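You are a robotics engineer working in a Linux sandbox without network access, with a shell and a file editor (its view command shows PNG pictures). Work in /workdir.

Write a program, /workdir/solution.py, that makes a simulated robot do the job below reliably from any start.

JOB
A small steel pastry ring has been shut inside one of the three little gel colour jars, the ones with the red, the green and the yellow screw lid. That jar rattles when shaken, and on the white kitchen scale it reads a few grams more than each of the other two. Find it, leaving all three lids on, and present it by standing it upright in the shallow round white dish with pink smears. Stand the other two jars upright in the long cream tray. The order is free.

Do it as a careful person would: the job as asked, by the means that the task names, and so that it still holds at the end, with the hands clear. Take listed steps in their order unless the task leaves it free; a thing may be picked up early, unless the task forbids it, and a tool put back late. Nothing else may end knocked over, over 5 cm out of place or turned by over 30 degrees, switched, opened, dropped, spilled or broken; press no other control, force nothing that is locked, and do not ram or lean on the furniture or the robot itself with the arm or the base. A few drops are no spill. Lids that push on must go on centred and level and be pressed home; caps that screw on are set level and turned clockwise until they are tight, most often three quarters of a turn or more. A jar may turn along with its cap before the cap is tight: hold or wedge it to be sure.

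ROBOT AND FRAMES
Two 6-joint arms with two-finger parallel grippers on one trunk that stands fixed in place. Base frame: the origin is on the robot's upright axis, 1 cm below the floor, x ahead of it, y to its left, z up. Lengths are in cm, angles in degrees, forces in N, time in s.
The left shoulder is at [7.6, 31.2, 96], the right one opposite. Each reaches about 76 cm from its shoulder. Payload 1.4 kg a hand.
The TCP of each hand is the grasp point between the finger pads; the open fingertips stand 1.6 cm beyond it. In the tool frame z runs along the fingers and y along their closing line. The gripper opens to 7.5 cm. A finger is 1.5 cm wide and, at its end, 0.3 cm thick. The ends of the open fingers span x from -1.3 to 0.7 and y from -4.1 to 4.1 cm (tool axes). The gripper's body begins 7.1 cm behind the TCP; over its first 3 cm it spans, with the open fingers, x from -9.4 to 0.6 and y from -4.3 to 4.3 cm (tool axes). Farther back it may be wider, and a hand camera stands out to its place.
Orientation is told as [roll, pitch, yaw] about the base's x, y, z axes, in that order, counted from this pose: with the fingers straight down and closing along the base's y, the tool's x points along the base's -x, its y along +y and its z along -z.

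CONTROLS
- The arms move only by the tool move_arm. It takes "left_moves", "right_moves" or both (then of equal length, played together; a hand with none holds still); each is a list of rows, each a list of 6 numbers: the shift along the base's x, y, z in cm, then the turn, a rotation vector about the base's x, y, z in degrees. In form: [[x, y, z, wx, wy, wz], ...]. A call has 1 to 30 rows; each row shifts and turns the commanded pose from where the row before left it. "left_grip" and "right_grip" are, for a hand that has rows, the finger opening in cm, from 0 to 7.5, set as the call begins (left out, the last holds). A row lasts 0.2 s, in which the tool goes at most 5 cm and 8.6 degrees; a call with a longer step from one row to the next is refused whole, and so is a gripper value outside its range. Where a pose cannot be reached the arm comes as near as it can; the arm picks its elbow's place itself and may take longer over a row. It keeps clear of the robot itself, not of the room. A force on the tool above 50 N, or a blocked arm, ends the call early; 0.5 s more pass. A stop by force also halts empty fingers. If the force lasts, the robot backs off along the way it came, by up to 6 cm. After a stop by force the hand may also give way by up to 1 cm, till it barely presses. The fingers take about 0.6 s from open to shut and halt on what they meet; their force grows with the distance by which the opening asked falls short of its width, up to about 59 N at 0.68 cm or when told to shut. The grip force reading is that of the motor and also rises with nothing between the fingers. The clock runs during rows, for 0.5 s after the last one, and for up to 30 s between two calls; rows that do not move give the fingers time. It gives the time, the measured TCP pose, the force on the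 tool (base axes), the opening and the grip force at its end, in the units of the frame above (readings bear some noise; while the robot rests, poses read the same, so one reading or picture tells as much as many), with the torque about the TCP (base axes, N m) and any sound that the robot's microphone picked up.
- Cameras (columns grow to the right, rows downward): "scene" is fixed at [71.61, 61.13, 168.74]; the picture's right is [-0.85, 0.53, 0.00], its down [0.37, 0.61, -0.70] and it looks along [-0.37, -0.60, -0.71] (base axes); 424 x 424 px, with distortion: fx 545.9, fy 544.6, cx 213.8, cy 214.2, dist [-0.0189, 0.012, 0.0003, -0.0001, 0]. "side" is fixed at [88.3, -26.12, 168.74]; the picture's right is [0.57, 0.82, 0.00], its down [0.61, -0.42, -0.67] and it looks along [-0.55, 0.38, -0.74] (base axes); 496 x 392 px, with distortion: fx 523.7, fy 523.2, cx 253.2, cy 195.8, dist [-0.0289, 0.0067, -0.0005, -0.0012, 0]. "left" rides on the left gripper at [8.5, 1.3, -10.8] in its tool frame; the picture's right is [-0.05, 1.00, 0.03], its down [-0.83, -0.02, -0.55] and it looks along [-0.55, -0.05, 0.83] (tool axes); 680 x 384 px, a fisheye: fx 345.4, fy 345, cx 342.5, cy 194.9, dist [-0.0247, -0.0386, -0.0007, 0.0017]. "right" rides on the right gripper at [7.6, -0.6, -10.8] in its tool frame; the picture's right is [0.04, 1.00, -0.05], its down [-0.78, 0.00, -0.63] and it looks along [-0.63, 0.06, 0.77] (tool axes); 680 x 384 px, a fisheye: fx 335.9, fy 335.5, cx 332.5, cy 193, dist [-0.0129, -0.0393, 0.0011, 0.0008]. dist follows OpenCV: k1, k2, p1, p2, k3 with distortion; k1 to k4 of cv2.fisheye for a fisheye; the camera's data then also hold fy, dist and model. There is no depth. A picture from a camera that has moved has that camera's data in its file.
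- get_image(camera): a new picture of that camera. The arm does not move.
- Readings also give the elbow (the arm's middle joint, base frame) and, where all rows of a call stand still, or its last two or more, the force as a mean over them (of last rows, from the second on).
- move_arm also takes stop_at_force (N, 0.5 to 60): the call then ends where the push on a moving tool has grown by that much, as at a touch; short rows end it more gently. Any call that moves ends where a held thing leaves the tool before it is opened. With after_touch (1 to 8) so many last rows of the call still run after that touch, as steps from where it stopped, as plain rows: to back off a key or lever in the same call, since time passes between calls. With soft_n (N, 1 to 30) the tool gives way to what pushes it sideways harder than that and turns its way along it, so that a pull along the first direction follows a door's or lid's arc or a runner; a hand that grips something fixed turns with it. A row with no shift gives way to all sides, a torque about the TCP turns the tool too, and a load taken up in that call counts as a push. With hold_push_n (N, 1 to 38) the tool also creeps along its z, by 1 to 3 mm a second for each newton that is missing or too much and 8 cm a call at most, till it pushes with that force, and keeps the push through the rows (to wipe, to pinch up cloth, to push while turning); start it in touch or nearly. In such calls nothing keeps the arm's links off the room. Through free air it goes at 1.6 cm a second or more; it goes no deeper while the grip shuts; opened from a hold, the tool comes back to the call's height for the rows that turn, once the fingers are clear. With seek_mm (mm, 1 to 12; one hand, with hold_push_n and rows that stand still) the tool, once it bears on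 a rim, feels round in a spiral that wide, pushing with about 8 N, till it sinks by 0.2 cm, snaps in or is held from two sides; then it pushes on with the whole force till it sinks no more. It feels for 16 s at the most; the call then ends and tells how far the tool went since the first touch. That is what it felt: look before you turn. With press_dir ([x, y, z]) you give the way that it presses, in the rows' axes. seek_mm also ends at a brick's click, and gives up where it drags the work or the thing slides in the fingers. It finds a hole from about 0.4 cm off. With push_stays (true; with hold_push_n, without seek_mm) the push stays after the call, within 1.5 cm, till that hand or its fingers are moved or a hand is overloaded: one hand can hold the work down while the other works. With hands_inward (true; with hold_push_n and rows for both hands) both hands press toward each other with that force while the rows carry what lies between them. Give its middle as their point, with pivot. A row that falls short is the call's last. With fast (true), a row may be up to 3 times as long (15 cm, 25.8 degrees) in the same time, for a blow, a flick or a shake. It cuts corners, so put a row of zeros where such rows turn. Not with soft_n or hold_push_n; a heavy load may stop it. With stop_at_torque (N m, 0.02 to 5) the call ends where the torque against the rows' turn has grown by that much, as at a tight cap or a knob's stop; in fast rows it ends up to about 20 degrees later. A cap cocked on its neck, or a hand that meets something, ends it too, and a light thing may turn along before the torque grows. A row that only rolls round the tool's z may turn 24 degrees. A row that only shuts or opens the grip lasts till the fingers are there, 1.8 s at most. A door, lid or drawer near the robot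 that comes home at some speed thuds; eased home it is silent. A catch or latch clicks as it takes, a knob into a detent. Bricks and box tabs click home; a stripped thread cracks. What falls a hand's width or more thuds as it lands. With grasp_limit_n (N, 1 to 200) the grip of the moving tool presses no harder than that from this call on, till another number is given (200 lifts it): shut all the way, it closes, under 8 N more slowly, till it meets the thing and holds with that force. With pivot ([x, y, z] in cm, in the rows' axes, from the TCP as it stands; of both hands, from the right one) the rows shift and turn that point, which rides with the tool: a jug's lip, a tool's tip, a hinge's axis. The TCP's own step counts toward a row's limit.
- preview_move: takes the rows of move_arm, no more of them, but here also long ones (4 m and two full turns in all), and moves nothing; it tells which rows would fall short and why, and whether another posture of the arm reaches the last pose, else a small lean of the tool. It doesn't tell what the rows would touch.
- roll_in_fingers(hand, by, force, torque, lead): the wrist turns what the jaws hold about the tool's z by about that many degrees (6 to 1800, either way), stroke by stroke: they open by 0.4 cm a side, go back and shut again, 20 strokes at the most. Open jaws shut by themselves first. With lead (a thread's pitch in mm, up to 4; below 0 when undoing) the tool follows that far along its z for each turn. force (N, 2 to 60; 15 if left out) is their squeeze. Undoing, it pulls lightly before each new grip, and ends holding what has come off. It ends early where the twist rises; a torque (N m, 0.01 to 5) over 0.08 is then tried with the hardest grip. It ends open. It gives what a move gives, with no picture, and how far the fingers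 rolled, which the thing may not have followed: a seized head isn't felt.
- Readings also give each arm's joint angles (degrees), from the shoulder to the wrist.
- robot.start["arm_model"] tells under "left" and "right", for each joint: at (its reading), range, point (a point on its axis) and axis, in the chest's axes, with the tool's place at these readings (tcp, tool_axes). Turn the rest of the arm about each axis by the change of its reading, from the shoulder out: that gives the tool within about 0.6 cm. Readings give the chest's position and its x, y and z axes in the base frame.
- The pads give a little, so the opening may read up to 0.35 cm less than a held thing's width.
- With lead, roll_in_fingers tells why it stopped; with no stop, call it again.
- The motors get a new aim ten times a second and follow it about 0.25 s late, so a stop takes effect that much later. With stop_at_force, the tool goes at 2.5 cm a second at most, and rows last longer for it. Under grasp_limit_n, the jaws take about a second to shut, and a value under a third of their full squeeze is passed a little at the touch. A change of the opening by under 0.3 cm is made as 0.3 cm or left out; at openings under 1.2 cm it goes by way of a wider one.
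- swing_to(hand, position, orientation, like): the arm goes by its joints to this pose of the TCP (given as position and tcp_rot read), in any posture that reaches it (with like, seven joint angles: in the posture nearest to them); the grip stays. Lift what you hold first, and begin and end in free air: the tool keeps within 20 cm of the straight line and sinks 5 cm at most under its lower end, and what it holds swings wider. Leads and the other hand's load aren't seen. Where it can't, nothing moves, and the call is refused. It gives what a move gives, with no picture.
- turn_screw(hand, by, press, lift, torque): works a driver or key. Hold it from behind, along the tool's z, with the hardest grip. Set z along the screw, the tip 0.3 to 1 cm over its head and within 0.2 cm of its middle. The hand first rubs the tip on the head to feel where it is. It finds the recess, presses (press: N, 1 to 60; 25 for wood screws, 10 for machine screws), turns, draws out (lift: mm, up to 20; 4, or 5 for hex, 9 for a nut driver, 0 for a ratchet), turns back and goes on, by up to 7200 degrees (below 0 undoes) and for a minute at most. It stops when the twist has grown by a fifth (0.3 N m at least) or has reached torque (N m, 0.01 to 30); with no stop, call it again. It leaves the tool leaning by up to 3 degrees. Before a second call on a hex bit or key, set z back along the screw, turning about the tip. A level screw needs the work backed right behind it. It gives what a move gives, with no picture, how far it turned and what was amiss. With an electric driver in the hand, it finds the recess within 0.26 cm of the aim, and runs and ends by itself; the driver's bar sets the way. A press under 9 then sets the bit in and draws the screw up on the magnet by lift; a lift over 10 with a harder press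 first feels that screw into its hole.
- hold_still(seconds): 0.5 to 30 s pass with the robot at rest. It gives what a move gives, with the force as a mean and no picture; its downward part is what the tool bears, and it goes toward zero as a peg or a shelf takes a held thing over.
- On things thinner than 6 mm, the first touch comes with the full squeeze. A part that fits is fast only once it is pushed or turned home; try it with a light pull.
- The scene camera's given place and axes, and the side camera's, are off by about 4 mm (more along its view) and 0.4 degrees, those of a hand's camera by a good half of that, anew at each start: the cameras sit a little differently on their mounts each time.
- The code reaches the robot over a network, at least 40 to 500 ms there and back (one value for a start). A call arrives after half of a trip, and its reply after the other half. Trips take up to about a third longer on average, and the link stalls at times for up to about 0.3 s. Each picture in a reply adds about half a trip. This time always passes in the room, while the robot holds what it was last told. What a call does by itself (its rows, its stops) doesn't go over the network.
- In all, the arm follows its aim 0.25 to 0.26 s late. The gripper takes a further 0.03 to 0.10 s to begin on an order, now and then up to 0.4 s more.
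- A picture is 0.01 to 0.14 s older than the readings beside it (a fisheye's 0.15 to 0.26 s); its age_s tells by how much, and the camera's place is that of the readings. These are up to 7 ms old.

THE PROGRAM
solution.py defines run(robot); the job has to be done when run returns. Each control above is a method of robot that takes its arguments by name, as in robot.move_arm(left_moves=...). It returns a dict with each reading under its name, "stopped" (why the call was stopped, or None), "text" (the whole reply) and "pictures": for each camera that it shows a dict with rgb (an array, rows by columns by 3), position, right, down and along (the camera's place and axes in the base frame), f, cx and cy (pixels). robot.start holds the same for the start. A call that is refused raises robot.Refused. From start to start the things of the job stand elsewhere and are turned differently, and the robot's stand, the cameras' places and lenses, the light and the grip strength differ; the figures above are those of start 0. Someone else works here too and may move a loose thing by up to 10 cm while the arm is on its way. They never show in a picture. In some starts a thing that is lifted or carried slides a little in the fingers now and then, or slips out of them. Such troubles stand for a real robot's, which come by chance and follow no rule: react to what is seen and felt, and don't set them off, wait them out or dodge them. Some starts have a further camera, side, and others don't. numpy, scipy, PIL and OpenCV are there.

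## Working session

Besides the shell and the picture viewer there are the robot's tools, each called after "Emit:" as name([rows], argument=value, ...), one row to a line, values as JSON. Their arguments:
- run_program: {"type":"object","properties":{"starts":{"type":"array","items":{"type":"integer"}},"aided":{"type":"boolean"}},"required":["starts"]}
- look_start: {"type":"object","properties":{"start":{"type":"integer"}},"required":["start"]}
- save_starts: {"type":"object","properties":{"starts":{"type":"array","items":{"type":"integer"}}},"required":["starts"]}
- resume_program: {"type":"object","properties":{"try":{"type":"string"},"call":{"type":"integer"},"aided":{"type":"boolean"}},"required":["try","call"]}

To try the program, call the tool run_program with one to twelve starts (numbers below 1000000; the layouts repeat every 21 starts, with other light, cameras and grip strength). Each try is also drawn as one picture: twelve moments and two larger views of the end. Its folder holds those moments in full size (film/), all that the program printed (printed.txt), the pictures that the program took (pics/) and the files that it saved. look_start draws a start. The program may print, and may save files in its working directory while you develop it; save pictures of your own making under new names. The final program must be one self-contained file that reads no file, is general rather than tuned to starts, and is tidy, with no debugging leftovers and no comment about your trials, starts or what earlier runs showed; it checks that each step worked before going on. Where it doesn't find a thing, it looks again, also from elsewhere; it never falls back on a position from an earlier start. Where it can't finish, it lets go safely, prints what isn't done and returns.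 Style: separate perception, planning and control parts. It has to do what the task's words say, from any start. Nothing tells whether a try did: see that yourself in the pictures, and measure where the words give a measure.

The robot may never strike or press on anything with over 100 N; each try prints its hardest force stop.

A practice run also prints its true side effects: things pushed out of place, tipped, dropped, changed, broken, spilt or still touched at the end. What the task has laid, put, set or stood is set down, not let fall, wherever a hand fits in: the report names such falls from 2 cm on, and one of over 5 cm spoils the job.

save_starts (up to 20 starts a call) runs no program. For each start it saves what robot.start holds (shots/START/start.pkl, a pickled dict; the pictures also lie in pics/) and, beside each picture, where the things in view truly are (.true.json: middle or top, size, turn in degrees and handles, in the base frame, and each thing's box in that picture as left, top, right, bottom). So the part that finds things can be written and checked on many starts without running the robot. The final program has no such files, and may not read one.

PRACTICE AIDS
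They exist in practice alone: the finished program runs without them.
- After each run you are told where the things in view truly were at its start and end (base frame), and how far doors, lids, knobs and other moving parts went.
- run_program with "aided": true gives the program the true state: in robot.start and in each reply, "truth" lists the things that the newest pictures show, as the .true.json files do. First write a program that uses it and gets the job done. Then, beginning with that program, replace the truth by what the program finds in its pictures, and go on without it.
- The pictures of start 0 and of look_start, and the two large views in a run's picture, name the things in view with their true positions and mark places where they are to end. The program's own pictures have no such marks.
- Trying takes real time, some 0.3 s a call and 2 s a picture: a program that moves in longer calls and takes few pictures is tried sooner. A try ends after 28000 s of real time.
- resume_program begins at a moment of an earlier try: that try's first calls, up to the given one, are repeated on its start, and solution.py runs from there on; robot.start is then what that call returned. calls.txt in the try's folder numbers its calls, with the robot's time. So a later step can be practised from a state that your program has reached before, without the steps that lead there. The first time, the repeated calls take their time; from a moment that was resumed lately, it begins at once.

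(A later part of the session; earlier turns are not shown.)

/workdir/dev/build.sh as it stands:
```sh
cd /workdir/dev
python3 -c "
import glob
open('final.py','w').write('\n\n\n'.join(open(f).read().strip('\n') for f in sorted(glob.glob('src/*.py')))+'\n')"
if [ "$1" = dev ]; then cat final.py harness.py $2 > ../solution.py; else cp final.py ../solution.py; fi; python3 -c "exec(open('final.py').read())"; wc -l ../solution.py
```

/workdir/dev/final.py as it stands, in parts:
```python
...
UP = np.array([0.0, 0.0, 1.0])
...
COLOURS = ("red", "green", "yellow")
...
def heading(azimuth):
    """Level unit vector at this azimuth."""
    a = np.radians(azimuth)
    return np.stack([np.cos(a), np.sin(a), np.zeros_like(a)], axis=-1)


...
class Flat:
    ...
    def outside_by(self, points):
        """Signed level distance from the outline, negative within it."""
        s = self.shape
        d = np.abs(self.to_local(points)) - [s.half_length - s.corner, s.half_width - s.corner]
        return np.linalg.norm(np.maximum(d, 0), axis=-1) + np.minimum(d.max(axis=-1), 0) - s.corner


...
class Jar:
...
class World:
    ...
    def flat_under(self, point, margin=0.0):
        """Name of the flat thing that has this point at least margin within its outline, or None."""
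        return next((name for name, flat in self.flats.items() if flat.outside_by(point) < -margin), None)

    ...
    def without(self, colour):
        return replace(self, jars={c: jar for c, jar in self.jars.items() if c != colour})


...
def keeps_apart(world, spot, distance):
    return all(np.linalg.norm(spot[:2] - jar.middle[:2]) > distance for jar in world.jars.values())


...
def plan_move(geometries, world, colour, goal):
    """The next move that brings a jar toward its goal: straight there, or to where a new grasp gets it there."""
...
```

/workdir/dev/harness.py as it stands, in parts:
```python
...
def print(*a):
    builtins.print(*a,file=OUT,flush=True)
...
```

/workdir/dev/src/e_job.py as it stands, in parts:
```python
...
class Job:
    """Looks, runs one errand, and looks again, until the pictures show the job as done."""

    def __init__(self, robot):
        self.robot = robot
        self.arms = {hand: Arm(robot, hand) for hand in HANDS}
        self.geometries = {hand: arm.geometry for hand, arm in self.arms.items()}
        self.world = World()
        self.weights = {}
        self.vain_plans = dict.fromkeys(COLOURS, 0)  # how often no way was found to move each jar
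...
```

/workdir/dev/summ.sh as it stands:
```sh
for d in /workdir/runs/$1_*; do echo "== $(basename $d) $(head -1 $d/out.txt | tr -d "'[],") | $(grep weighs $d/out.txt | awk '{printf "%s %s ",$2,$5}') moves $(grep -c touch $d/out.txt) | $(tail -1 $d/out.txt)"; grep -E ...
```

```bash
cd /workdir && cat runs/024_start567897/out.txt | cut -c1-200 | head -42; tail -2 runs/024_start567897/out.txt
```

```text
cams ['scene', 'right', 'left', 'side']
dbg look_over_counter KeyError('scale')
  TURN red [69.8 -7.  92. ] None tilt 94 az 60 cost 36.4 5.4 right sw 5 p 54 yz -0.17 -> sw -2 p 54 yz 0.00 lie [54.2 13.3] tray
   #12 aim 1.66 [-0.1 -0.8 -1.4]
   #14 aim 0.08 [-0.1 -0.9 -1.5]
   #17 aim 0.13 [-0.  -1.  -1.4]
   hang [-0.5 -0.2 -0.1]  3.4 foot 3.8 tilt 94
  !JAR red [69.6, -5.9, 96.8] [67.4, -3.4, 92.6] 94 raise_jar/carry 98.9 [27.34, 35.89, 110.88] [64.28, -3.87, 96.78]
  !TEXT 98.9 raise_jar/carry ['stopped in row 3 (right hand): the held thing left the tool; the commanded pose is now the measured one']
Setback: the right arm stopped short (stopped in row 3 (right hand): the held thing left the tool; the commanded pose is now the measured one).
105.9 #31 survey dz -0.6 common [-0.3 -0.4] rel [0.1 0.1 0.1 0.1 0.2 0.1] tilts [(94, 94)] bare 99
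  TURN red [67.1 -3.6 92. ] None tilt 94 az 56 cost 23.9 5.4 right sw 22 p 50 yz -0.17 -> sw 28 p 50 yz 0.00 lie [54.   1.6] None
   #37 aim 0.31 [ 0.  -0.7 -1.4]
   #39 aim 0.08 [-0.  -0.7 -1.4]
   #43 aim 0.16 [-0.  -0.9 -1.3]
   hang [ 0.1 -0.1  0.1]  3.43 foot 3.5 tilt 94
   hang [-0.1  0.1  0.1]  3.43 foot 3.6 tilt 93
   #53 aimflat True [-0.2 -0.8 -1.3]
   touch True 0.7 red [54.2, 2.4] dish [ 2.3 -9.5] foot -0.1 tilt 90 3.43
169.6 #71 survey dz -0.5 common [-0.3 -0.5] rel [0.4 0.1 0.1 0.1 0.3 0.1] tilts [(94, 94)] bare 100
  TURN red [54.   2.6 92.1] None tilt 94 az 72 cost 6.8 5.2 left sw -56 p 46 yz 0.00 -> sw -114 p -48 yz -0.00 UP [54.5 11.8] tray
   #77 aim 0.44 [ 0.1 -0.1 -0.4]
   #79 aim 0.29 [-0.1 -0.  -0.6]
   #82 aim 0.13 [-0.1  0.1 -0.6]
   hang [ 0.2 -0.2  0.9]  3.06 foot 2.2 tilt 78
   hang [-0.3 -0.   0.4]  3.06 foot 3.4 tilt 18
   #99 aimflat True [-0.3 -0.2 -0.6]
   touch True 0.4 red [54.8, 12.1] tray [-5.9  0. ] foot 0.0 tilt 19 3.06
  !JAR red [54.8, 12.1, 93.7] [54.9, 13.0, 93.4] 0 raise_jar/set_down 237.1 [54.07, 10.91, 95.98] [27.39, -34.81, 112.05]
245.0 #116 survey dz -0.5 common [-0.3 -0.5] rel [0.2 0.1 0.1 0.1 0.2 0.1] tilts [] bare 101
  plan green scale left None [54.   1.4] cost 18.1 pitch 54
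   #122 aim 0.45 [-0.6  0.2 -0.5]
  plan green scale left None [54.   1.4] cost 20.1 pitch 54
   #124 aim 0.19 [-0.5  0.  -0.6]
   #126 aim 0.17 [-0.5 -0.1 -0.7]
   hang [-0.  -0.1 -0.2]  2.86 foot 3.6 tilt 1
Setback: the jar slipped out of the fingers.
  !JAR green [54.2, 2.3, 96.8] [54.0, 2.5, 93.0] 0 let_go 287.7 [54.45, 2.1, 98.55] [27.39, -34.81, 112.05]
292.6 #145 survey dz -0.5 common [-0.3 -0.5] rel [0.3 0.  0.2 0.  0.4 0.1] tilts [] bare 98
  plan green scale right scale [ 63.  -25.5] cost 3.1 pitch 42
   #150 aim 0.58 [-0.6 -1.2 -1.1]
  plan green scale right scale [ 63.  -25.5] cost 3.1 pitch 42
Done: the green jar stands in the dish, the other two in the tray.
real time 1389 calls 607
```

View /workdir/runs/024_start567897/film.png

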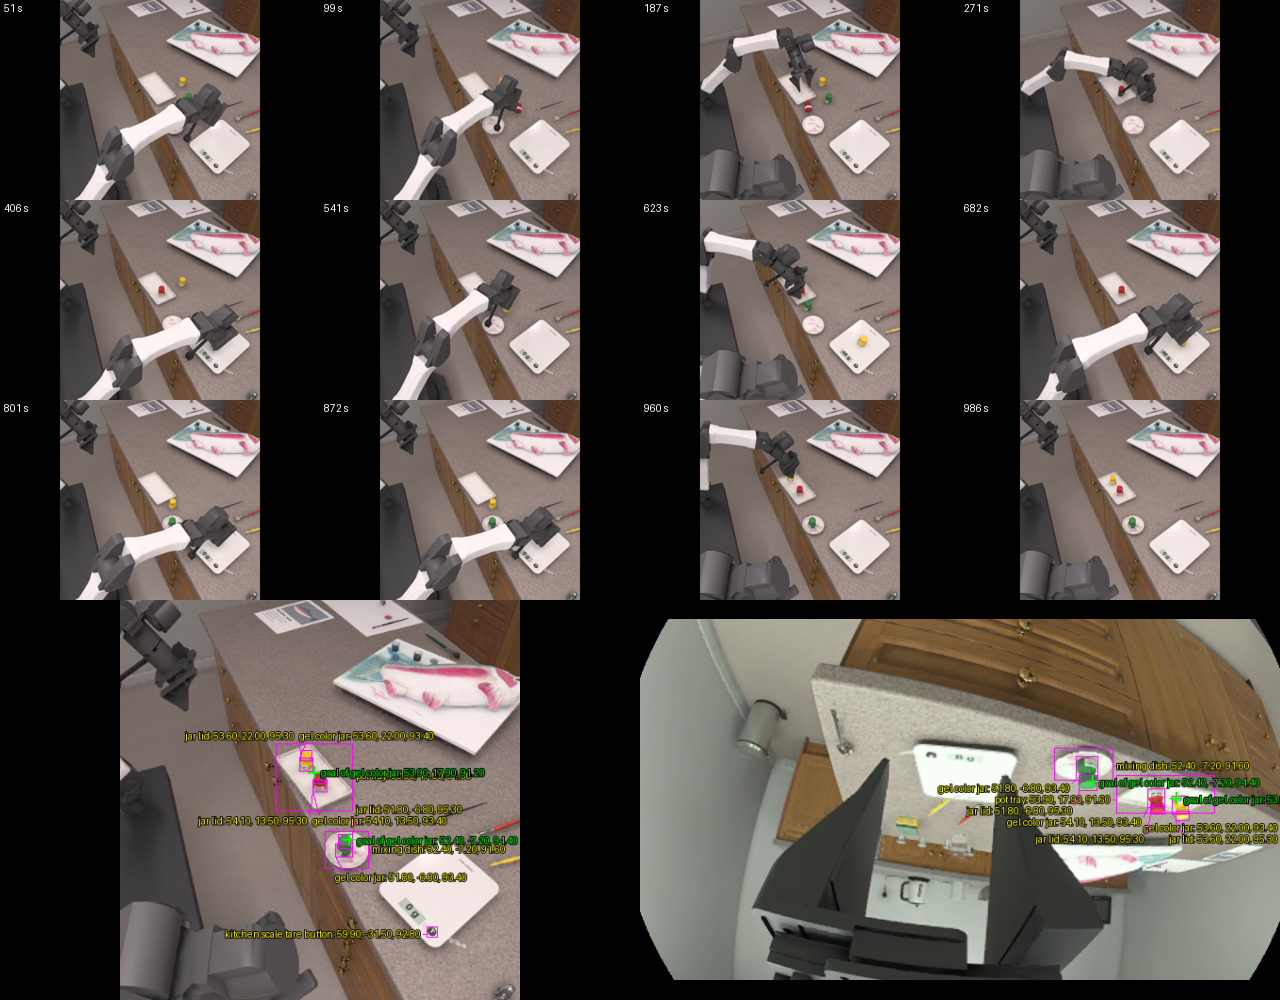

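```bash
cd /workdir/dev && cp -r src src_v4 && cat > moved.py <<'EOF'
# practice: falsify the remembered place of a thing, as if it had been moved since
RNG=[];ARMED=[]
def rng_of(j):
    if not RNG: RNG.append(np.random.default_rng(int(j.robot.start['pictures']['scene']['f']*100)))
    return RNG[0]
def falsify(j,name,when):
    rng=rng_of(j);w=j.world
    for k in range(300):
        d=rng.uniform(2,10)*heading(rng.uniform(0,360))
        if name in COLOURS:
            jar=w.jars[name];p=jar.middle+d
            if w.flat_under(p)!=w.flat_under(jar.middle) or p[0]<48 or any(abs(f.outside_by(p))<2.5 for f in w.flats.values()) or not keeps_apart(w.without(name),p,5): continue
            new=replace(w,jars={**w.jars,name:Jar(p,UP)})
            if plan_move(j.geometries,new,name,None) is None: continue
        else:
            f=replace(w.flats[name],centre=w.flats[name].centre+d[:2])
            if f.centre[0]<46 or any(f.outside_by(x.middle)<2 and w.flat_under(x.middle)!=name for x in w.jars.values()): continue
            new=replace(w,flats={**w.flats,name:f})
        j.world=new;print('!FALSE',name,d.round(1),when);return
_sj=Job.shift_jar;_ap=Job.approach;_dl=Job.deliver;_wa=Job.watch;_lo=Job.look_over_counter
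def sj(j,c,g):
    j.mode=rng_of(j).choice(5,p=[.15,.15,.25,.05,.4])
    if j.mode==0: falsify(j,c,'early')
    if j.mode==3 and g: falsify(j,g,'early')
    return _sj(j,c,g)
def ap(j,arm,c,*a):
    _ap(j,arm,c,*a)
    if j.mode==1: j.mode=4;falsify(j,c,'late')
def dl(j,arm,c,held,move):
    if j.mode==2 and move.goal: ARMED.append(move.goal)
    return _dl(j,arm,c,held,move)
def wa(j,*a):
    r=_wa(j,*a)
    if ARMED: falsify(j,ARMED.pop(),'carry')
    return r
def lo(j,first=0):
    j.mode=4;rng=rng_of(j)
    if rng.random()<0.25: first=int(rng.integers(1,4));print('LOOKOUT',first)
    return _lo(j,first)
Job.shift_jar=sj;Job.approach=ap;Job.deliver=dl;Job.watch=wa;Job.look_over_counter=lo
EOF
sh build.sh dev moved.py
```

```text
1782 ../solution.py
```

Emit:
run_program(starts=[54,55,56,57,58,59,60,61], aided=true)

```text
start 54: the program ran to its end; ended at 654 s after 477 calls; force stops 0; side effects: none; picture: runs/025_start54/film.png
truly, at the start (base frame, cm): gel color jar middle [60.4, 10.8, 91.3], turned -84.0 degrees; pot tray top [45.1, 24.7, 89.5], turned -78.0 degrees; gel color jar middle [60.3, 20.0, 91.3], turned -78.0 degrees; gel color jar middle [61.5, 2.6, 91.3], turned -85.0 degrees; mixing dish middle [44.6, 2.7, 89.9], turned 113.0 degrees; kitchen scale tare button middle [47.5, -21.6, 91.1], slid to -0.0 (shut 0.0, open 0.2); pot tray middle [45.1, 24.7, 89.9], turned -78.0 degrees; teaspoon middle [53.4, -34.9, 89.9], turned -52.0 degrees; kitchen scale middle [56.2, -16.1, 90.1], turned -90.0 degrees; jar lid middle [60.3, 20.0, 93.2], turned -78.0 degrees; top supply cabinet drawer middle [65.6, -10.5, 76.3], slid to 0.0 (shut 0.0, open 47.5); jar lid middle [60.4, 10.8, 93.2], turned -84.0 degrees; jar lid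 middle [61.5, 2.6, 93.2], turned -85.0 degrees; right island cupboard door middle [40.8, 30.5, 49.8], turned to 0.0 degrees (shut 0.0, open 108.0); second supply cabinet drawer middle [65.6, -10.5, 62.1], slid to 0.0 (shut 0.0, open 47.5); wide brush middle [79.5, -5.2, 89.8], turned 91.0 degrees
truly, at the end (base frame, cm): gel color jar middle [44.5, 28.1, 91.7], turned -64.0 degrees; pot tray top [45.1, 24.7, 89.5], turned -78.0 degrees; gel color jar middle [47.4, 20.0, 91.7], turned -93.0 degrees; gel color jar middle [44.3, 2.9, 91.7], turned -93.0 degrees; mixing dish middle [44.6, 2.7, 89.9], turned 113.0 degrees; jar lid middle [44.5, 28.1, 93.6], turned -64.0 degrees; pot tray middle [45.1, 24.7, 89.9], turned -78.0 degrees; jar lid middle [47.4, 20.0, 93.6], turned -93.0 degrees; kitchen scale tare button middle [47.5, -21.6, 91.1], slid to -0.0 (shut 0.0, open 0.2); teaspoon middle [53.4, -34.9, 89.9], turned -52.0 degrees; jar lid middle [44.3, 2.9, 93.6], turned -93.0 degrees; kitchen scale middle [56.2, -16.1, 90.1], turned -90.0 degrees
truly, parts that move: kitchen scale tare button slides from 0 (shut) to 2 (open) mm: -0 at the start, -0 to -0 on the way, -0 at the end; top supply cabinet drawer slides from 0 (shut) to 475 (open) mm: 0 at the start, 0 to 0 on the way, 0 at the end; right island cupboard door turns from 0 (shut) to 108 (open) degrees: 0 at the start, 0 to 0 on the way, 0 at the end; second supply cabinet drawer slides from 0 (shut) to 475 (open) mm: 0 at the start, 0 to 0 on the way, 0 at the end

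start 55: the program ran to its end; ended at 474 s after 421 calls; force stops 0; side effects: none; picture: runs/025_start55/film.png
truly, at the start (base frame, cm): gel color jar middle [54.5, 14.8, 91.2], turned -75.0 degrees; pot tray top [39.7, 12.4, 89.4], turned 73.0 degrees; gel color jar middle [53.3, 2.0, 91.2], turned -78.0 degrees; gel color jar middle [56.0, -5.8, 91.2], turned -86.0 degrees; mixing dish middle [41.4, -8.3, 89.8], turned -173.0 degrees; kitchen scale tare button middle [48.6, -36.1, 91.0], slid to -0.0 (shut 0.0, open 0.2); kitchen scale middle [55.3, -28.4, 90.0], turned -73.0 degrees; teaspoon middle [56.6, -46.5, 89.8], turned -20.0 degrees; top supply cabinet drawer middle [60.9, -19.7, 76.2], slid to 0.0 (shut 0.0, open 47.5); jar lid middle [56.0, -5.8, 93.1], turned -86.0 degrees; jar lid middle [53.3, 2.0, 93.1], turned -78.0 degrees; pot tray middle [39.7, 12.4, 89.8], turned 73.0 degrees; second supply cabinet drawer middle [60.9, -19.7, 62.0], slid to 0.0 (shut 0.0, open 47.5)
truly, at the end (base frame, cm): gel color jar middle [41.0, 15.8, 91.6], turned -79.0 degrees; pot tray top [39.7, 12.4, 89.4], turned 73.0 degrees; gel color jar middle [38.1, 7.9, 91.6], turned -63.0 degrees; gel color jar middle [41.6, -8.3, 91.6], turned -80.0 degrees; mixing dish middle [41.4, -8.3, 89.8], turned -173.0 degrees; kitchen scale tare button middle [48.6, -36.1, 91.0], slid to -0.0 (shut 0.0, open 0.2); jar lid middle [41.0, 15.8, 93.5], turned -79.0 degrees; pot tray middle [39.7, 12.4, 89.8], turned 73.0 degrees; jar lid middle [38.1, 7.9, 93.5], turned -63.0 degrees; kitchen scale middle [55.3, -28.4, 90.0], turned -73.0 degrees; jar lid middle [41.6, -8.3, 93.5], turned -80.0 degrees; teaspoon middle [56.6, -46.5, 89.8],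 turned -20.0 degrees
truly, parts that move: kitchen scale tare button slides from 0 (shut) to 2 (open) mm: -0 at the start, -0 to -0 on the way, -0 at the end; top supply cabinet drawer slides from 0 (shut) to 475 (open) mm: 0 at the start, 0 to 0 on the way, 0 at the end; second supply cabinet drawer slides from 0 (shut) to 475 (open) mm: 0 at the start, 0 to 0 on the way, 0 at the end; wooden turntable turns from 0 (shut) to 360 (open) degrees: -0 at the start, -0 to -0 on the way, -0 at the end; right island cupboard door turns from 0 (shut) to 108 (open) degrees: 0 at the start, 0 to 0 on the way, 0 at the end

start 56: the program ran to its end; ended at 579 s after 448 calls; force stops 0; side effects: none; picture: runs/025_start56/film.png
truly, at the start (base frame, cm): gel color jar middle [53.3, 14.9, 92.8], turned -85.0 degrees; pot tray top [41.8, 11.1, 91.0], turned 100.0 degrees; gel color jar middle [53.2, 1.7, 92.8], turned -103.0 degrees; gel color jar middle [55.5, -8.4, 92.8], turned -73.0 degrees; mixing dish middle [41.4, -6.9, 91.5], turned 84.0 degrees; kitchen scale tare button middle [45.7, -24.5, 92.6], slid to -0.0 (shut 0.0, open 0.2); kitchen scale middle [55.8, -25.9, 91.6], turned -131.0 degrees; teaspoon middle [57.6, -43.4, 91.4], turned -37.0 degrees; top supply cabinet drawer middle [60.6, -19.5, 77.9], slid to 0.0 (shut 0.0, open 47.5); jar lid middle [55.5, -8.4, 94.7], turned -73.0 degrees; jar lid middle [53.2, 1.7, 94.7], turned -103.0 degrees; second supply cabinet drawer middle [60.6, -19.5, 63.7], slid to 0.0 (shut 0.0, open 47.5); pot tray middle [41.8, 11.1, 91.4], turned 100.0 degrees; wide brush middle [73.6, -14.0, 91.4], turned 96.0 degrees; jar lid middle [53.3, 14.9, 94.7], turned -85.0 degrees
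truly, at the end (base frame, cm): gel color jar middle [41.2, 15.6, 93.2], turned -82.0 degrees; pot tray top [41.8, 11.1, 91.0], turned 100.0 degrees; gel color jar middle [42.8, 4.9, 93.2], turned -93.0 degrees; gel color jar middle [41.0, -6.7, 93.2], turned -62.0 degrees; mixing dish middle [41.4, -6.9, 91.5], turned 84.0 degrees; kitchen scale tare button middle [45.7, -24.5, 92.6], slid to -0.0 (shut 0.0, open 0.2); jar lid middle [41.2, 15.6, 95.1], turned -82.0 degrees; pot tray middle [41.8, 11.1, 91.4], turned 100.0 degrees; kitchen scale middle [55.8, -25.9, 91.6], turned -131.0 degrees; jar lid middle [41.0, -6.7, 95.1], turned -62.0 degrees; jar lid middle [42.8, 4.9, 95.1], turned -93.0 degrees; teaspoon middle [57.6, -43.4, 91.4], turned -37.0 degrees
truly, parts that move: kitchen scale tare button slides from 0 (shut) to 2 (open) mm: -0 at the start, -0 to -0 on the way, -0 at the end; top supply cabinet drawer slides from 0 (shut) to 475 (open) mm: 0 at the start, 0 to 0 on the way, 0 at the end; second supply cabinet drawer slides from 0 (shut) to 475 (open) mm: 0 at the start, 0 to 0 on the way, 0 at the end; right island cupboard door turns from 0 (shut) to 108 (open) degrees: 0 at the start, 0 to 0 on the way, 0 at the end

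start 57: the program ran to its end; ended at 497 s after 440 calls; force stops 0; side effects: none; picture: runs/025_start57/film.png
truly, at the start (base frame, cm): gel color jar middle [65.9, -5.6, 93.0], turned -99.0 degrees; pot tray top [53.9, 17.9, 91.2], turned 99.0 degrees; gel color jar middle [67.9, 15.2, 93.0], turned -77.0 degrees; gel color jar middle [65.9, 3.7, 93.0], turned -94.0 degrees; mixing dish middle [52.4, -7.2, 91.6], turned 156.0 degrees; pot tray middle [53.9, 17.9, 91.6], turned 99.0 degrees; kitchen scale tare button middle [59.9, -31.5, 92.8], slid to -0.0 (shut 0.0, open 0.2); kitchen scale middle [66.7, -23.9, 91.8], turned -75.0 degrees; teaspoon middle [62.0, -47.3, 91.6], turned 8.0 degrees; jar lid middle [67.9, 15.2, 94.9], turned -77.0 degrees; top supply cabinet drawer middle [71.9, -18.8, 78.0], slid to 0.0 (shut 0.0, open 47.5); jar lid middle [65.9, -5.6, 94.9], turned -99.0 degrees; jar lid middle [65.9, 3.7, 94.9], turned -94.0 degrees; right island cupboard door middle [50.7, 24.1, 51.5], turned to 0.0 degrees (shut 0.0, open 108.0); second supply cabinet drawer middle [71.9, -18.8, 63.8], slid to 0.0 (shut 0.0, open 47.5); left island cupboard door middle [49.8, 52.9, 51.5], turned to 0.0 degrees (shut 0.0, open 108.0)
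truly, at the end (base frame, cm): gel color jar middle [54.3, 13.3, 93.4], turned -91.0 degrees; pot tray top [53.9, 17.9, 91.2], turned 99.0 degrees; gel color jar middle [54.2, 22.2, 93.4], turned -78.0 degrees; gel color jar middle [52.6, -7.0, 93.4], turned -131.0 degrees; mixing dish middle [52.4, -7.2, 91.6], turned 156.0 degrees; jar lid middle [54.2, 22.2, 95.3], turned -78.0 degrees; pot tray middle [53.9, 17.9, 91.6], turned 99.0 degrees; jar lid middle [54.3, 13.3, 95.3], turned -91.0 degrees; kitchen scale tare button middle [59.9, -31.5, 92.8], slid to -0.0 (shut 0.0, open 0.2); jar lid middle [52.6, -7.0, 95.3], turned -131.0 degrees; teaspoon middle [62.0, -47.3, 91.6], turned 8.0 degrees
truly, parts that move: kitchen scale tare button slides from 0 (shut) to 2 (open) mm: -0 at the start, -0 to -0 on the way, -0 at the end; top supply cabinet drawer slides from 0 (shut) to 475 (open) mm: 0 at the start, 0 to 0 on the way, 0 at the end; right island cupboard door turns from 0 (shut) to 108 (open) degrees: 0 at the start, 0 to 0 on the way, 0 at the end; second supply cabinet drawer slides from 0 (shut) to 475 (open) mm: 0 at the start, 0 to 0 on the way, 0 at the end; left island cupboard door turns from 0 (shut) to 108 (open) degrees: 0 at the start, 0 to 0 on the way, 0 at the end

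start 58: the program ran to its end; ended at 551 s after 370 calls; force stops 0; side effects: none; picture: runs/025_start58/film.png
truly, at the start (base frame, cm): gel color jar middle [50.8, -17.9, 92.0], turned -114.0 degrees; pot tray top [45.3, 5.4, 90.2], turned -104.0 degrees; gel color jar middle [52.6, -11.3, 92.0], turned -80.0 degrees; gel color jar middle [54.1, -1.6, 92.0], turned -98.0 degrees; mixing dish middle [38.1, -11.5, 90.6], turned 147.0 degrees; kitchen scale tare button middle [35.1, -45.2, 91.8], slid to -0.0 (shut 0.0, open 0.2); teaspoon middle [40.6, -53.6, 90.6], turned 7.0 degrees; kitchen scale middle [43.2, -39.0, 90.8], turned -85.0 degrees; pot tray middle [45.3, 5.4, 90.6], turned -104.0 degrees; jar lid middle [54.1, -1.6, 93.9], turned -98.0 degrees; jar lid middle [50.8, -17.9, 93.9], turned -114.0 degrees; top supply cabinet drawer middle [55.0, -32.4, 77.0], slid to 0.0 (shut 0.0, open 47.5)
truly, at the end (base frame, cm): gel color jar middle [43.6, 0.6, 92.4], turned -91.0 degrees; pot tray top [45.3, 5.4, 90.2], turned -104.0 degrees; gel color jar middle [46.3, 9.8, 92.4], turned -57.0 degrees; gel color jar middle [37.7, -11.6, 92.4], turned -93.0 degrees; mixing dish middle [38.1, -11.5, 90.6], turned 147.0 degrees; kitchen scale tare button middle [35.1, -45.2, 91.8], slid to -0.0 (shut 0.0, open 0.2); kitchen scale middle [43.2, -39.0, 90.8], turned -85.0 degrees; teaspoon middle [40.6, -53.6, 90.6], turned 7.0 degrees; jar lid middle [37.7, -11.6, 94.3], turned -93.0 degrees; jar lid middle [46.3, 9.8, 94.3], turned -57.0 degrees; pot tray middle [45.3, 5.4, 90.6], turned -104.0 degrees; jar lid middle [43.6, 0.6, 94.3], turned -91.0 degrees; wide brush middle [66.8, -30.5, 90.5], turned 80.0 degrees; top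 supply cabinet drawer middle [55.0, -32.4, 77.0], slid to 0.0 (shut 0.0, open 47.5)
truly, parts that move: kitchen scale tare button slides from 0 (shut) to 2 (open) mm: -0 at the start, -0 to -0 on the way, -0 at the end; top supply cabinet drawer slides from 0 (shut) to 475 (open) mm: 0 at the start, 0 to 0 on the way, 0 at the end; second supply cabinet drawer slides from 0 (shut) to 475 (open) mm: 0 at the start, 0 to 0 on the way, 0 at the end; right island cupboard door turns from 0 (shut) to 108 (open) degrees: 0 at the start, 0 to 0 on the way, 0 at the end

start 59: the program ran to its end; ended at 407 s after 354 calls; force stops 0; side effects: none; picture: runs/025_start59/film.png
truly, at the start (base frame, cm): gel color jar middle [53.8, -12.8, 91.4], turned -111.0 degrees; pot tray top [39.9, 20.3, 89.6], turned -106.0 degrees; gel color jar middle [54.7, 0.8, 91.4], turned -91.0 degrees; gel color jar middle [53.1, 9.1, 91.4], turned -94.0 degrees; mixing dish middle [42.4, -0.9, 90.0], turned -117.0 degrees; pot tray middle [39.9, 20.3, 90.0], turned -106.0 degrees; kitchen scale tare button middle [34.6, -24.8, 91.2], slid to -0.0 (shut 0.0, open 0.2); teaspoon middle [48.3, -48.3, 90.0], turned -67.0 degrees; kitchen scale middle [44.8, -25.9, 90.2], turned -129.0 degrees; jar lid middle [53.1, 9.1, 93.3], turned -94.0 degrees; jar lid middle [54.7, 0.8, 93.3], turned -91.0 degrees
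truly, at the end (base frame, cm): gel color jar middle [39.0, 16.5, 91.8], turned -74.0 degrees; pot tray top [39.9, 20.3, 89.6], turned -106.0 degrees; gel color jar middle [41.0, 24.1, 91.8], turned -69.0 degrees; gel color jar middle [42.2, -1.2, 91.8], turned -95.0 degrees; mixing dish middle [42.4, -0.9, 90.0], turned -117.0 degrees; kitchen scale tare button middle [34.6, -24.8, 91.2], slid to -0.0 (shut 0.0, open 0.2); jar lid middle [41.0, 24.1, 93.7], turned -69.0 degrees; kitchen scale middle [44.8, -25.9, 90.2], turned -129.0 degrees; jar lid middle [39.0, 16.5, 93.7], turned -74.0 degrees; pot tray middle [39.9, 20.3, 90.0], turned -106.0 degrees; teaspoon middle [48.3, -48.3, 90.0], turned -67.0 degrees; jar lid middle [42.2, -1.2, 93.7], turned -95.0 degrees
truly, parts that move: kitchen scale tare button slides from 0 (shut) to 2 (open) mm: -0 at the start, -0 to -0 on the way, -0 at the end; top supply cabinet drawer slides from 0 (shut) to 475 (open) mm: 0 at the start, 0 to 0 on the way, 0 at the end; second supply cabinet drawer slides from 0 (shut) to 475 (open) mm: 0 at the start, 0 to 0 on the way, 0 at the end; right island cupboard door turns from 0 (shut) to 108 (open) degrees: 0 at the start, 0 to 0 on the way, 0 at the end

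start 60: the program ran to its end; ended at 343 s after 327 calls; force stops 0; side effects: none; picture: runs/025_start60/film.png
truly, at the start (base frame, cm): gel color jar middle [62.1, -9.9, 92.8], turned -89.0 degrees; pot tray top [50.2, 13.1, 91.0], turned -105.0 degrees; gel color jar middle [62.6, 6.8, 92.8], turned -87.0 degrees; gel color jar middle [60.2, -3.2, 92.8], turned -94.0 degrees; mixing dish middle [47.1, -5.7, 91.5], turned 155.0 degrees; kitchen scale tare button middle [44.6, -30.8, 92.6], slid to -0.0 (shut 0.0, open 0.2); kitchen scale middle [52.2, -23.9, 91.6], turned -80.0 degrees; pot tray middle [50.2, 13.1, 91.4], turned -105.0 degrees; teaspoon middle [58.5, -49.4, 91.4], turned 28.0 degrees; top supply cabinet drawer middle [63.8, -24.1, 77.9], slid to 0.0 (shut 0.0, open 47.5); jar lid middle [62.1, -9.9, 94.7], turned -89.0 degrees; jar lid middle [62.6, 6.8, 94.7], turned -87.0 degrees; jar lid middle [60.2, -3.2, 94.7], turned -94.0 degrees; right island cupboard door middle [45.4, 20.1, 51.3], turned to 0.0 degrees (shut 0.0, open 108.0); second supply cabinet drawer middle [63.8, -24.1, 63.7], slid to 0.0 (shut 0.0, open 47.5); left island cupboard door middle [46.3, 48.9, 51.3], turned to 0.0 degrees (shut 0.0, open 108.0)
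truly, at the end (base frame, cm): gel color jar middle [48.4, 8.2, 93.2], turned -69.0 degrees; pot tray top [50.2, 13.1, 91.0], turned -105.0 degrees; gel color jar middle [50.8, 16.8, 93.2], turned -91.0 degrees; gel color jar middle [46.7, -5.8, 93.2], turned -91.0 degrees; mixing dish middle [47.1, -5.7, 91.5], turned 155.0 degrees; kitchen scale tare button middle [44.6, -30.8, 92.6], slid to -0.0 (shut 0.0, open 0.2); jar lid middle [50.8, 16.8, 95.1], turned -91.0 degrees; kitchen scale middle [52.2, -23.9, 91.6], turned -80.0 degrees; pot tray middle [50.2, 13.1, 91.4], turned -105.0 degrees; jar lid middle [48.4, 8.2, 95.1], turned -69.0 degrees; jar lid middle [46.7, -5.8, 95.1], turned -91.0 degrees; teaspoon middle [58.5, -49.4, 91.4], turned 28.0 degrees
truly, parts that move: kitchen scale tare button slides from 0 (shut) to 2 (open) mm: -0 at the start, -0 to -0 on the way, -0 at the end; top supply cabinet drawer slides from 0 (shut) to 475 (open) mm: 0 at the start, 0 to 0 on the way, 0 at the end; right island cupboard door turns from 0 (shut) to 108 (open) degrees: 0 at the start, 0 to 0 on the way, 0 at the end; second supply cabinet drawer slides from 0 (shut) to 475 (open) mm: 0 at the start, 0 to 0 on the way, 0 at the end; left island cupboard door turns from 0 (shut) to 108 (open) degrees: 0 at the start, 0 to 0 on the way, 0 at the end

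start 61: the program ran to its end; ended at 440 s after 389 calls; force stops 0; side effects: none; picture: runs/025_start61/film.png
truly, at the start (base frame, cm): gel color jar middle [60.6, -2.9, 91.5], turned -97.0 degrees; pot tray top [50.9, 8.2, 89.7], turned 90.0 degrees; gel color jar middle [62.6, -11.8, 91.5], turned -112.0 degrees; gel color jar middle [64.0, 9.0, 91.5], turned -109.0 degrees; mixing dish middle [50.2, -10.4, 90.1], turned -22.0 degrees; kitchen scale tare button middle [46.5, -36.4, 91.3], slid to -0.0 (shut 0.0, open 0.2); kitchen scale middle [53.2, -28.7, 90.3], turned -74.0 degrees; pot tray middle [50.9, 8.2, 90.1], turned 90.0 degrees; jar lid middle [64.0, 9.0, 93.4], turned -109.0 degrees; teaspoon middle [56.6, -51.3, 90.1], turned -24.0 degrees; top supply cabinet drawer middle [65.1, -26.9, 76.5], slid to 0.0 (shut 0.0, open 47.5); jar lid middle [62.6, -11.8, 93.4], turned -112.0 degrees; bag of sugar middle [61.9, 33.3, 57.9], turned -60.0 degrees; jar lid middle [60.6, -2.9, 93.4], turned -97.0 degrees; right island cupboard door middle [48.7, 18.1, 50.0], turned to 0.0 degrees (shut 0.0, open 108.0); left island cupboard door middle [51.0, 46.8, 50.0], turned to 0.0 degrees (shut 0.0, open 108.0)
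truly, at the end (base frame, cm): gel color jar middle [50.4, 13.8, 91.9], turned -93.0 degrees; pot tray top [50.9, 8.3, 89.7], turned 90.0 degrees; gel color jar middle [50.2, 2.7, 91.9], turned -99.0 degrees; gel color jar middle [49.2, -10.3, 91.9], turned -89.0 degrees; mixing dish middle [50.9, -10.0, 90.1], turned -22.0 degrees; kitchen scale tare button middle [46.5, -36.4, 91.3], slid to -0.0 (shut 0.0, open 0.2); jar lid middle [50.4, 13.8, 93.8], turned -93.0 degrees; kitchen scale middle [53.2, -28.7, 90.3], turned -74.0 degrees; jar lid middle [49.2, -10.3, 93.8], turned -89.0 degrees; pot tray middle [50.9, 8.3, 90.1], turned 90.0 degrees; teaspoon middle [56.6, -51.3, 90.1], turned -24.0 degrees; jar lid middle [50.2, 2.7, 93.8], turned -99.0 degrees
truly, parts that move: kitchen scale tare button slides from 0 (shut) to 2 (open) mm: -0 at the start, -0 to -0 on the way, -0 at the end; top supply cabinet drawer slides from 0 (shut) to 475 (open) mm: 0 at the start, 0 to 0 on the way, 0 at the end; right island cupboard door turns from 0 (shut) to 108 (open) degrees: 0 at the start, 0 to 0 on the way, 0 at the end; left island cupboard door turns from 0 (shut) to 108 (open) degrees: 0 at the start, 0 to 0 on the way, 0 at the end; second supply cabinet drawer slides from 0 (shut) to 475 (open) mm: 0 at the start, 0 to 0 on the way, 0 at the end
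```

```bash
cd /workdir/dev && sh summ.sh 025 40 | cut -c1-170
```

```text
== 025_start54 cams scene right left side | green 51 red 45 yellow 44  moves 7 | real time 1051 calls 478
!FALSE green [-0.1 -7.2  0. ] late
!FALSE scale [-3.3 -2.8  0. ] carry
   #56 watch unseen [] moved ['scale'] dz 0.3 common [-0.1 -0.1] rel [ 0.  20.8  0.1  0.1  0.2  0.1] tilts [] bare 120
!FALSE green [9.9 1.1 0. ] early
   #92 watch unseen [] moved ['green'] dz 0.3 common [-0.1 -0.1] rel [0.1 0.2 0.1 0.2 0.1 0.1] tilts [] bare 128
Setback: moved meanwhile: green.
!FALSE green [3.1 0.2 0. ] early
   #101 watch unseen [] moved ['green'] dz 0.3 common [-0.1 -0.1] rel [0.1 0.2 0.  0.1 0.2 0.2] tilts [] bare 124
!FALSE red [ 0.2 -2.5  0. ] early
   #165 watch unseen [] moved ['red'] dz 0.3 common [-0.  -0.2] rel [0.1 0.1 0.1 0.1 0.1 0.2] tilts [] bare 127
Setback: moved meanwhile: red.
!FALSE red [-6.3 -2.3  0. ] early
   #174 watch unseen [] moved ['red'] dz 0.3 common [-0.  -0.1] rel [0.1 0.1 0.1 0.1 0.1 0.2] tilts [] bare 138
!FALSE yellow [7.5 1.  0. ] early
   #338 watch unseen [] moved ['yellow'] dz 0.5 common [ 0.1 -0.1] rel [0.1 0.1 0.1 0.1 0.2 0.2] tilts [] bare 117
Setback: moved meanwhile: yellow.
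   #420 aim None [ 0.7  1.3 -1.7]
!FALSE yellow [-3.7  0.5  0. ] late
   #422 aim None [ 0.7  1.3 -1.7]
   #426 watch unseen [] moved ['yellow'] dz 0.4 common [ 0.2 -0. ] rel [0.1 0.  0.1 0.  0.1 0.2] tilts [] bare 115
Setback: the yellow jar is not where it was.
   #437 aim None [ 0.7  1.3 -1.7]
== 025_start55 cams scene right left | green 53 yellow 47 red 47  moves 8 | real time 810 calls 422
!FALSE green [4.2 0.3 0. ] early
   #61 watch unseen [] moved ['green'] dz -0.3 common [-0.2 -0.1] rel [0.  0.3 0.  0.1 0.2 0.1] tilts [] bare 96
Setback: moved meanwhile: green.
!FALSE yellow [5.1 7.  0. ] early
   #113 watch unseen [] moved ['yellow'] dz -0.3 common [-0.3 -0.3] rel [0.1 0.1 0.  0.1 0.1 0.2] tilts [] bare 91
Setback: moved meanwhile: yellow.
!FALSE red [3.6 6.1 0. ] late
   #258 aim None [-0.4  0.2  0.1]
   #260 watch unseen [] moved ['red'] dz -0.0 common [-0.1 -0.3] rel [0.1 0.1 0.  0.  0.1 0.3] tilts [] bare 94
Setback: the red jar is not where it was.
!FALSE red [2.6 0.5 0. ] early
   #308 watch unseen [] moved ['red'] dz 0.0 common [-0.1 -0.3] rel [0.  0.1 0.1 0.  0.1 0.3] tilts [] bare 90
Setback: moved meanwhile: red.
!FALSE red [ 3.3 -4.6  0. ] late
   #318 aim None [-0.8  0.5  0.1]
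   #320 watch unseen ['scale'] moved ['red'] dz 0.1 common [-0.1 -0.3] rel [0.1 0.1 0.  0.  0.1 0.3] tilts [] bare 87
Setback: the red jar is not where it was.
== 025_start56 cams scene right left side | green 54 yellow 47 red 46  moves 8 | real time 969 calls 449
!FALSE scale [-0.4  2.6  0. ] carry
   #38 watch unseen [] moved ['scale'] dz -0.0 common [-0.  -0.2] rel [ 0.  14.4  0.   0.1  0.1  0.1] tilts [] bare 56
!FALSE green [ 2.1 -7.4  0. ] early
   #76 watch unseen [] moved ['green'] dz -0.1 common [-0.1 -0.1] rel [0.1 0.  0.  0.  0.1 0.1] tilts [] bare 73
Setback: moved meanwhile: green.
!FALSE green [-0.3 -3.4  0. ] late
!FALSE tray [ 4.5 -2.4  0. ] carry
   #251 watch unseen [] moved ['tray'] dz 0.0 common [ 0.1 -0.1] rel [ 0.   0.1 30.   0.1  0.1  0.1] tilts [] bare 81
!FALSE scale [1.5 5.8 0. ] carry
   #341 watch unseen [] moved ['scale'] dz 0.1 common [-0.  -0.1] rel [16.4  0.1  0.1  0.1  0.   0.1] tilts [] bare 62
!FALSE red [-4.9  7.   0. ] early
   #380 watch unseen [] moved ['red'] dz 0.1 common [ 0.  -0.1] rel [0.6 0.1 0.  0.  0.2 0.1] tilts [] bare 71
Setback: moved meanwhile: red.
!FALSE red [-5.9  4.4  0. ] late
   #392 aim None [-0.5  0.1  0.5]
   #395 watch unseen [] moved ['red'] dz 0.1 common [ 0.1 -0.1] rel [0.1 0.  0.  0.  0.1 0.1] tilts [] bare 71
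Setback: the red jar is not where it was.
== 025_start57 cams scene right left | red 47 green 53 yellow 47  moves 9 | real time 860 calls 441
!FALSE scale [ 8.4 -4.2  0. ] carry
   #33 watch unseen [] moved ['scale'] dz 0.7 common [-0.5 -0.2] rel [19.8  0.1  0.1  0.2  0.3  0.2] tilts [] bare 89
!FALSE red [-3.4  2.3  0. ] early
   #66 watch unseen [] moved ['red'] dz 0.8 common [-0.5 -0.2] rel [2.3 0.  0.1 0.1 0.3 0. ] tilts [] bare 103
Setback: moved meanwhile: red.
!FALSE green [-2.4  4.   0. ] early
   #114 watch unseen [] moved ['green'] dz 0.8 common [-0.5 -0.2] rel [0.1 0.1 0.  0.1 0.3 0.1] tilts [] bare 86
Setback: moved meanwhile: green.
!FALSE scale [-3.9 -4.   0. ] carry
   #184 watch unseen [] moved ['scale'] dz 0.8 common [-0.6 -0.1] rel [ 0.1 30.1  0.1  0.2  0.3  0.2] tilts [] bare 84
!FALSE dish [1.3 7.5 0. ] carry
   #239 watch unseen ['scale'] moved ['dish'] dz 0.8 common [-0.5 -0.2] rel [ 0.1 26.1  0.1  0.3  0.1  0. ] tilts [] bare 90
!FALSE scale [-0.8 -3.3  0. ] carry
   #329 watch unseen [] moved ['scale'] dz 0.9 common [-0.6 -0.3] rel [ 0.1  0.2 29.   0.2  0.1  0.5] tilts [] bare 84
== 025_start58 cams scene right left side | red 47 yellow 47 green 53  moves 6 | real time 838 calls 371
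!FALSE scale [6.5 3.3 0. ] carry
   #35 watch unseen [] moved ['scale'] dz -0.5 common [-0.1  0. ] rel [17.4  0.   0.   0.2  0.3  0. ] tilts [] bare 64
!FALSE tray [2.3 1.6 0. ] early
   #74 watch unseen [] moved ['tray'] dz -0.4 common [-0.1  0. ] rel [0.1 0.  0.  0.  0.2 0.1] tilts [] bare 82
Setback: moved meanwhile: tray.
!FALSE yellow [ 3.3 -2.4  0. ] early
   #128 watch unseen [] moved ['yellow'] dz -0.3 common [-0.2 -0.1] rel [0.1 0.  0.1 0.  0.1 0.2] tilts [] bare 71
Setback: moved meanwhile: yellow.
!FALSE green [ 7.1 -4.3  0. ] late
   #246 aim None [-0.6 -0.2  0.1]
   #250 watch unseen [] moved ['green'] dz -0.2 common [-0.2 -0.2] rel [0.1 0.  0.  0.  0.1 0.1] tilts [] bare 76
Setback: the green jar is not where it was.
!FALSE green [ 0.4 -2.6  0. ] late
== 025_start59 cams scene right left side | red 46 yellow 47 green 53  moves 6 | real time 693 calls 355
!FALSE tray [7.1 3.5 0. ] carry
   #196 watch unseen [] moved ['tray'] dz 0.2 common [ 0.1 -0.3] rel [ 0.1  0.1 43.8  0.1  1.1  0.2] tilts [] bare 87
!FALSE dish [ 3.9 -6.1  0. ] early
   #288 watch unseen [] moved ['dish'] dz 0.3 common [ 0.3 -0.3] rel [0.1 0.1 0.  0.  0.1 0.1] tilts [] bare 98
Setback: moved meanwhile: dish.
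!FALSE green [ 8.1 -0.4  0. ] late
   #300 aim None [ 0.1 -0.5  0.5]
   #303 watch unseen [] moved ['green'] dz 0.3 common [ 0.3 -0.3] rel [0.2 0.1 0.1 0.  0.2 0.1] tilts [] bare 96
Setback: the green jar is not where it was.
== 025_start60 cams scene right left | red 46 green 52 yellow 46  moves 7 | real time 589 calls 328
!FALSE scale [ 6.1 -0.2  0. ] carry
   #32 watch unseen [] moved ['scale'] dz 0.5 common [ 0.3 -0.1] rel [14.4  0.1  0.2  0.1  0.1  0.2] tilts [] bare 73
!FALSE tray [ 3.1 -6.1  0. ] carry
   #310 watch unseen [] moved ['tray'] dz 0.9 common [ 0.2 -0.2] rel [ 0.2  0.  34.1  0.1  0.7  0.2] tilts [] bare 59
== 025_start61 cams scene right left | yellow 43 red 43 green 49  moves 7 | real time 734 calls 390
!FALSE scale [0.4 2.4 0. ] carry
   #32 watch unseen [] moved ['scale'] dz 0.1 common [-0.1  0.5] rel [ 0.1  0.1 17.6  0.1  0.1  0.3] tilts [] bare 50
!FALSE scale [ 5.6 -6.8  0. ] carry
Setback: the jar slipped out of the fingers.
  !JAR red [60.3, -7.1, 94.3] [59.8, -7.0, 91.5] 0 let_go 150.6 [27.22, 35.99, 111.17] [60.02, -7.89, 96.04]
!FALSE red [-2.4  6.   0. ] late
   #197 aim None [0.5 1.1 0.8]
   #199 watch unseen [] moved ['red'] dz -0.5 common [-0.1  0.6] rel [0.  0.  0.1 0.1 0.2 0.3] tilts [] bare 71
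Setback: the red jar is not where it was.
!FALSE tray [-3.8 -3.9  0. ] carry
   #234 watch unseen [] moved ['tray'] dz -0.6 common [-0.1  0.6] rel [40.   0.1  0.1  0.1  0.4  0.2] tilts [] bare 72
!FALSE scale [-1.2 -4.9  0. ] carry
   #315 watch unseen [] moved ['scale'] dz -0.4 common [0.1 0.5] rel [ 0.1 29.3  0.1  0.3  0.4  0.1] tilts [] bare 66
  !MOVED dish [50.5, -10.1, 90.1] [50.9, -10.0, 90.1] shift_jar/deliver/set_down 432.7 [27.27, 34.43, 112.97] [50.13, -10.67, 92.7]
```

```bash
cd /workdir && tail -32 runs/025_start61/out.txt | cut -c1-170; echo; tail -52 runs/025_start54/out.txt | cut -c1-170
```

```text
  plan green scale right scale [ 53.  -28.2] cost 2.7 pitch 44
   #294 aim 0.47 [-0.5  0.9  1. ]
  plan green scale right scale [ 53.  -28.2] cost 2.7 pitch 44
   #296 aim 0.27 [-0.4  1.   0.8]
   #298 aim 0.32 [-0.6  1.1  1.1]
   hang [-0.  -0.2 -0.4]  2.83 foot 3.4 tilt 1
!FALSE scale [-1.2 -4.9  0. ] carry
   #315 watch unseen [] moved ['scale'] dz -0.4 common [0.1 0.5] rel [ 0.1 29.3  0.1  0.3  0.4  0.1] tilts [] bare 66
   hang [ 0.1 -0.1 -0.2]  2.83 foot 4.1 tilt 1
   hang [ 0.   0.1 -0.2]  2.83 foot 3.4 tilt 1
   #321 aimflat True [-0.3  0.5  1.1]
   touch True 0.0 green [53.8, -28.4] scale [0.7 0.1] foot 1.8 tilt 3 2.83
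382.1 #337 survey dz -0.4 common [-0.1  0.6] rel [0.3 0.  0.2 0.  0.3 0.1] tilts [] bare 71
   #339 aimflat True [0.1 0.2 0.6]
   #341 aimflat True [0.4 0.8 0.3]
   #343 aimflat True [0.4 1.3 0.1]
   #345 aimflat True [ 0.5  0.1 -0.5]
The green jar weighs 49 g.
395.6 #350 survey dz -0.4 common [-0.   0.6] rel [0.2 0.1 0.1 0.1 0.4 0.2] tilts [] bare 74
  plan green dish right dish [50.1 -9.8] cost 0.2 pitch 22
   #355 aim 1.23 [0.5 1.  0.3]
  plan green dish right dish [50.1 -9.8] cost 0.1 pitch 20
   #357 aim 0.2 [0.4 0.9 0.2]
   #360 aim 0.27 [0.2 0.7 0.3]
   hang [-0.  -0.4  0. ]  2.85 foot 4.0 tilt 0
   hang [ 0.1  0.1 -0.5]  2.85 foot 4.0 tilt 0
   #375 aimflat True [ 1.   1.6 -0.2]
  !MOVED dish [50.5, -10.1, 90.1] [50.9, -10.0, 90.1] shift_jar/deliver/set_down 432.7 [27.27, 34.43, 112.97] [50.13, -10.67, 92.7]
   touch True -0.2 green [49.2, -10.3] dish [-1.5 -0.9] foot 0.4 tilt 1 2.85
439.1 #390 survey dz -0.3 common [-0.   0.5] rel [0.3 0.  0.1 0.1 0.3 0.2] tilts [] bare 63
Done: the green jar stands in the dish, the other two in the tray.
real time 734 calls 390

   hang [-0.1 -0.1 -0.1]  2.92 foot 4.5 tilt 1
   hang [-0.1 -0.   0.1]  2.92 foot 4.4 tilt 0
   #315 aimflat True [ 0.6  0.9 -1. ]
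   touch True -0.0 red [44.4, 28.1] tray [-3.5  0. ] foot 0.3 tilt 4 2.92
LOOKOUT 3
456.4 #333 survey dz 0.5 common [ 0.1 -0.1] rel [0.1 0.1 0.  0.1 0.2 0.2] tilts [] bare 117
!FALSE yellow [7.5 1.  0. ] early
  plan yellow scale left scale [ 52.7 -12.5] cost 5.9 pitch 52
   #338 watch unseen [] moved ['yellow'] dz 0.5 common [ 0.1 -0.1] rel [0.1 0.1 0.1 0.1 0.2 0.2] tilts [] bare 117
Setback: moved meanwhile: yellow.
474.9 #344 survey dz 0.5 common [ 0.1 -0.1] rel [0.1 0.1 0.1 0.1 0.1 0.2] tilts [] bare 115
  plan yellow scale left scale [ 52.7 -12.5] cost 6.0 pitch 52
   #349 aim 0.09 [ 0.6  0.8 -1. ]
  plan yellow scale left scale [ 52.7 -12.5] cost 6.0 pitch 52
   #351 aim 0.81 [-0.1  0.4 -0.8]
   #353 aim 0.14 [-0.2  0.4 -0.7]
   #355 aim 0.18 [-0.2  0.2 -0.6]
   hang [-0.7 -0.1 -0.3]  2.86 foot 2.2 tilt 1
   hang [ 0.  -0.1 -0.1]  2.86 foot 3.4 tilt 0
   #377 aimflat True [ 0.5  0.9 -1.3]
   touch True 0.1 yellow [53.2, -12.7] scale [-3.   3.4] foot 1.8 tilt 2 2.86
LOOKOUT 3
538.6 #394 survey dz 0.4 common [0.2 0. ] rel [0.1 0.  0.1 0.1 0.2 0.2] tilts [] bare 105
   #396 aimflat True [-0.5  0.   0.6]
   #398 aimflat True [-0.5  0.   0.5]
The yellow jar weighs 44 g.
LOOKOUT 3
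549.9 #403 survey dz 0.3 common [0.2 0. ] rel [0.1 0.  0.1 0.1 0.3 0.1] tilts [] bare 101
  plan yellow tray left tray [46.2 20. ] cost 4.9 pitch 54
   #409 aim 0.48 [ 0.7  1.3 -1.7]
  plan yellow tray right tray [46.2 20. ] cost 4.9 pitch 54
569.5 #415 survey dz 0.4 common [ 0.2 -0. ] rel [0.1 0.  0.1 0.  0.1 0.2] tilts [] bare 115
  plan yellow tray left tray [46.2 20.1] cost 4.9 pitch 54
   #420 aim None [ 0.7  1.3 -1.7]
!FALSE yellow [-3.7  0.5  0. ] late
  plan yellow tray left tray [46.2 20.1] cost 3.5 pitch 48
   #422 aim None [ 0.7  1.3 -1.7]
   #426 watch unseen [] moved ['yellow'] dz 0.4 common [ 0.2 -0. ] rel [0.1 0.  0.1 0.  0.1 0.2] tilts [] bare 115
Setback: the yellow jar is not where it was.
595.2 #432 survey dz 0.4 common [ 0.2 -0. ] rel [0.2 0.  0.1 0.  0.2 0.2] tilts [] bare 121
  plan yellow tray left tray [46.1 20.1] cost 4.9 pitch 54
   #437 aim None [ 0.7  1.3 -1.7]
  plan yellow tray left tray [46.1 20.1] cost 4.9 pitch 54
   #439 aim 0.48 [ 0.5  1.6 -1.4]
   #443 aim 0.32 [ 0.4  1.3 -1.3]
   hang [-0.8 -0.1 -0.6]  2.83 foot 3.9 tilt 1
   hang [0.4 0.  0.3]  2.83 foot 3.6 tilt 7
   #464 aimflat True [-0.5  0.3 -0.3]
   touch True 0.8 yellow [47.0, 20.0] tray [5.  0.9] foot 0.3 tilt 9 2.83
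652.1 #478 survey dz 0.5 common [ 0.2 -0.1] rel [0.1 0.1 0.  0.  0.1 0.2] tilts [] bare 106
Done: the green jar stands in the dish, the other two in the tray.
real time 1051 calls 478
```

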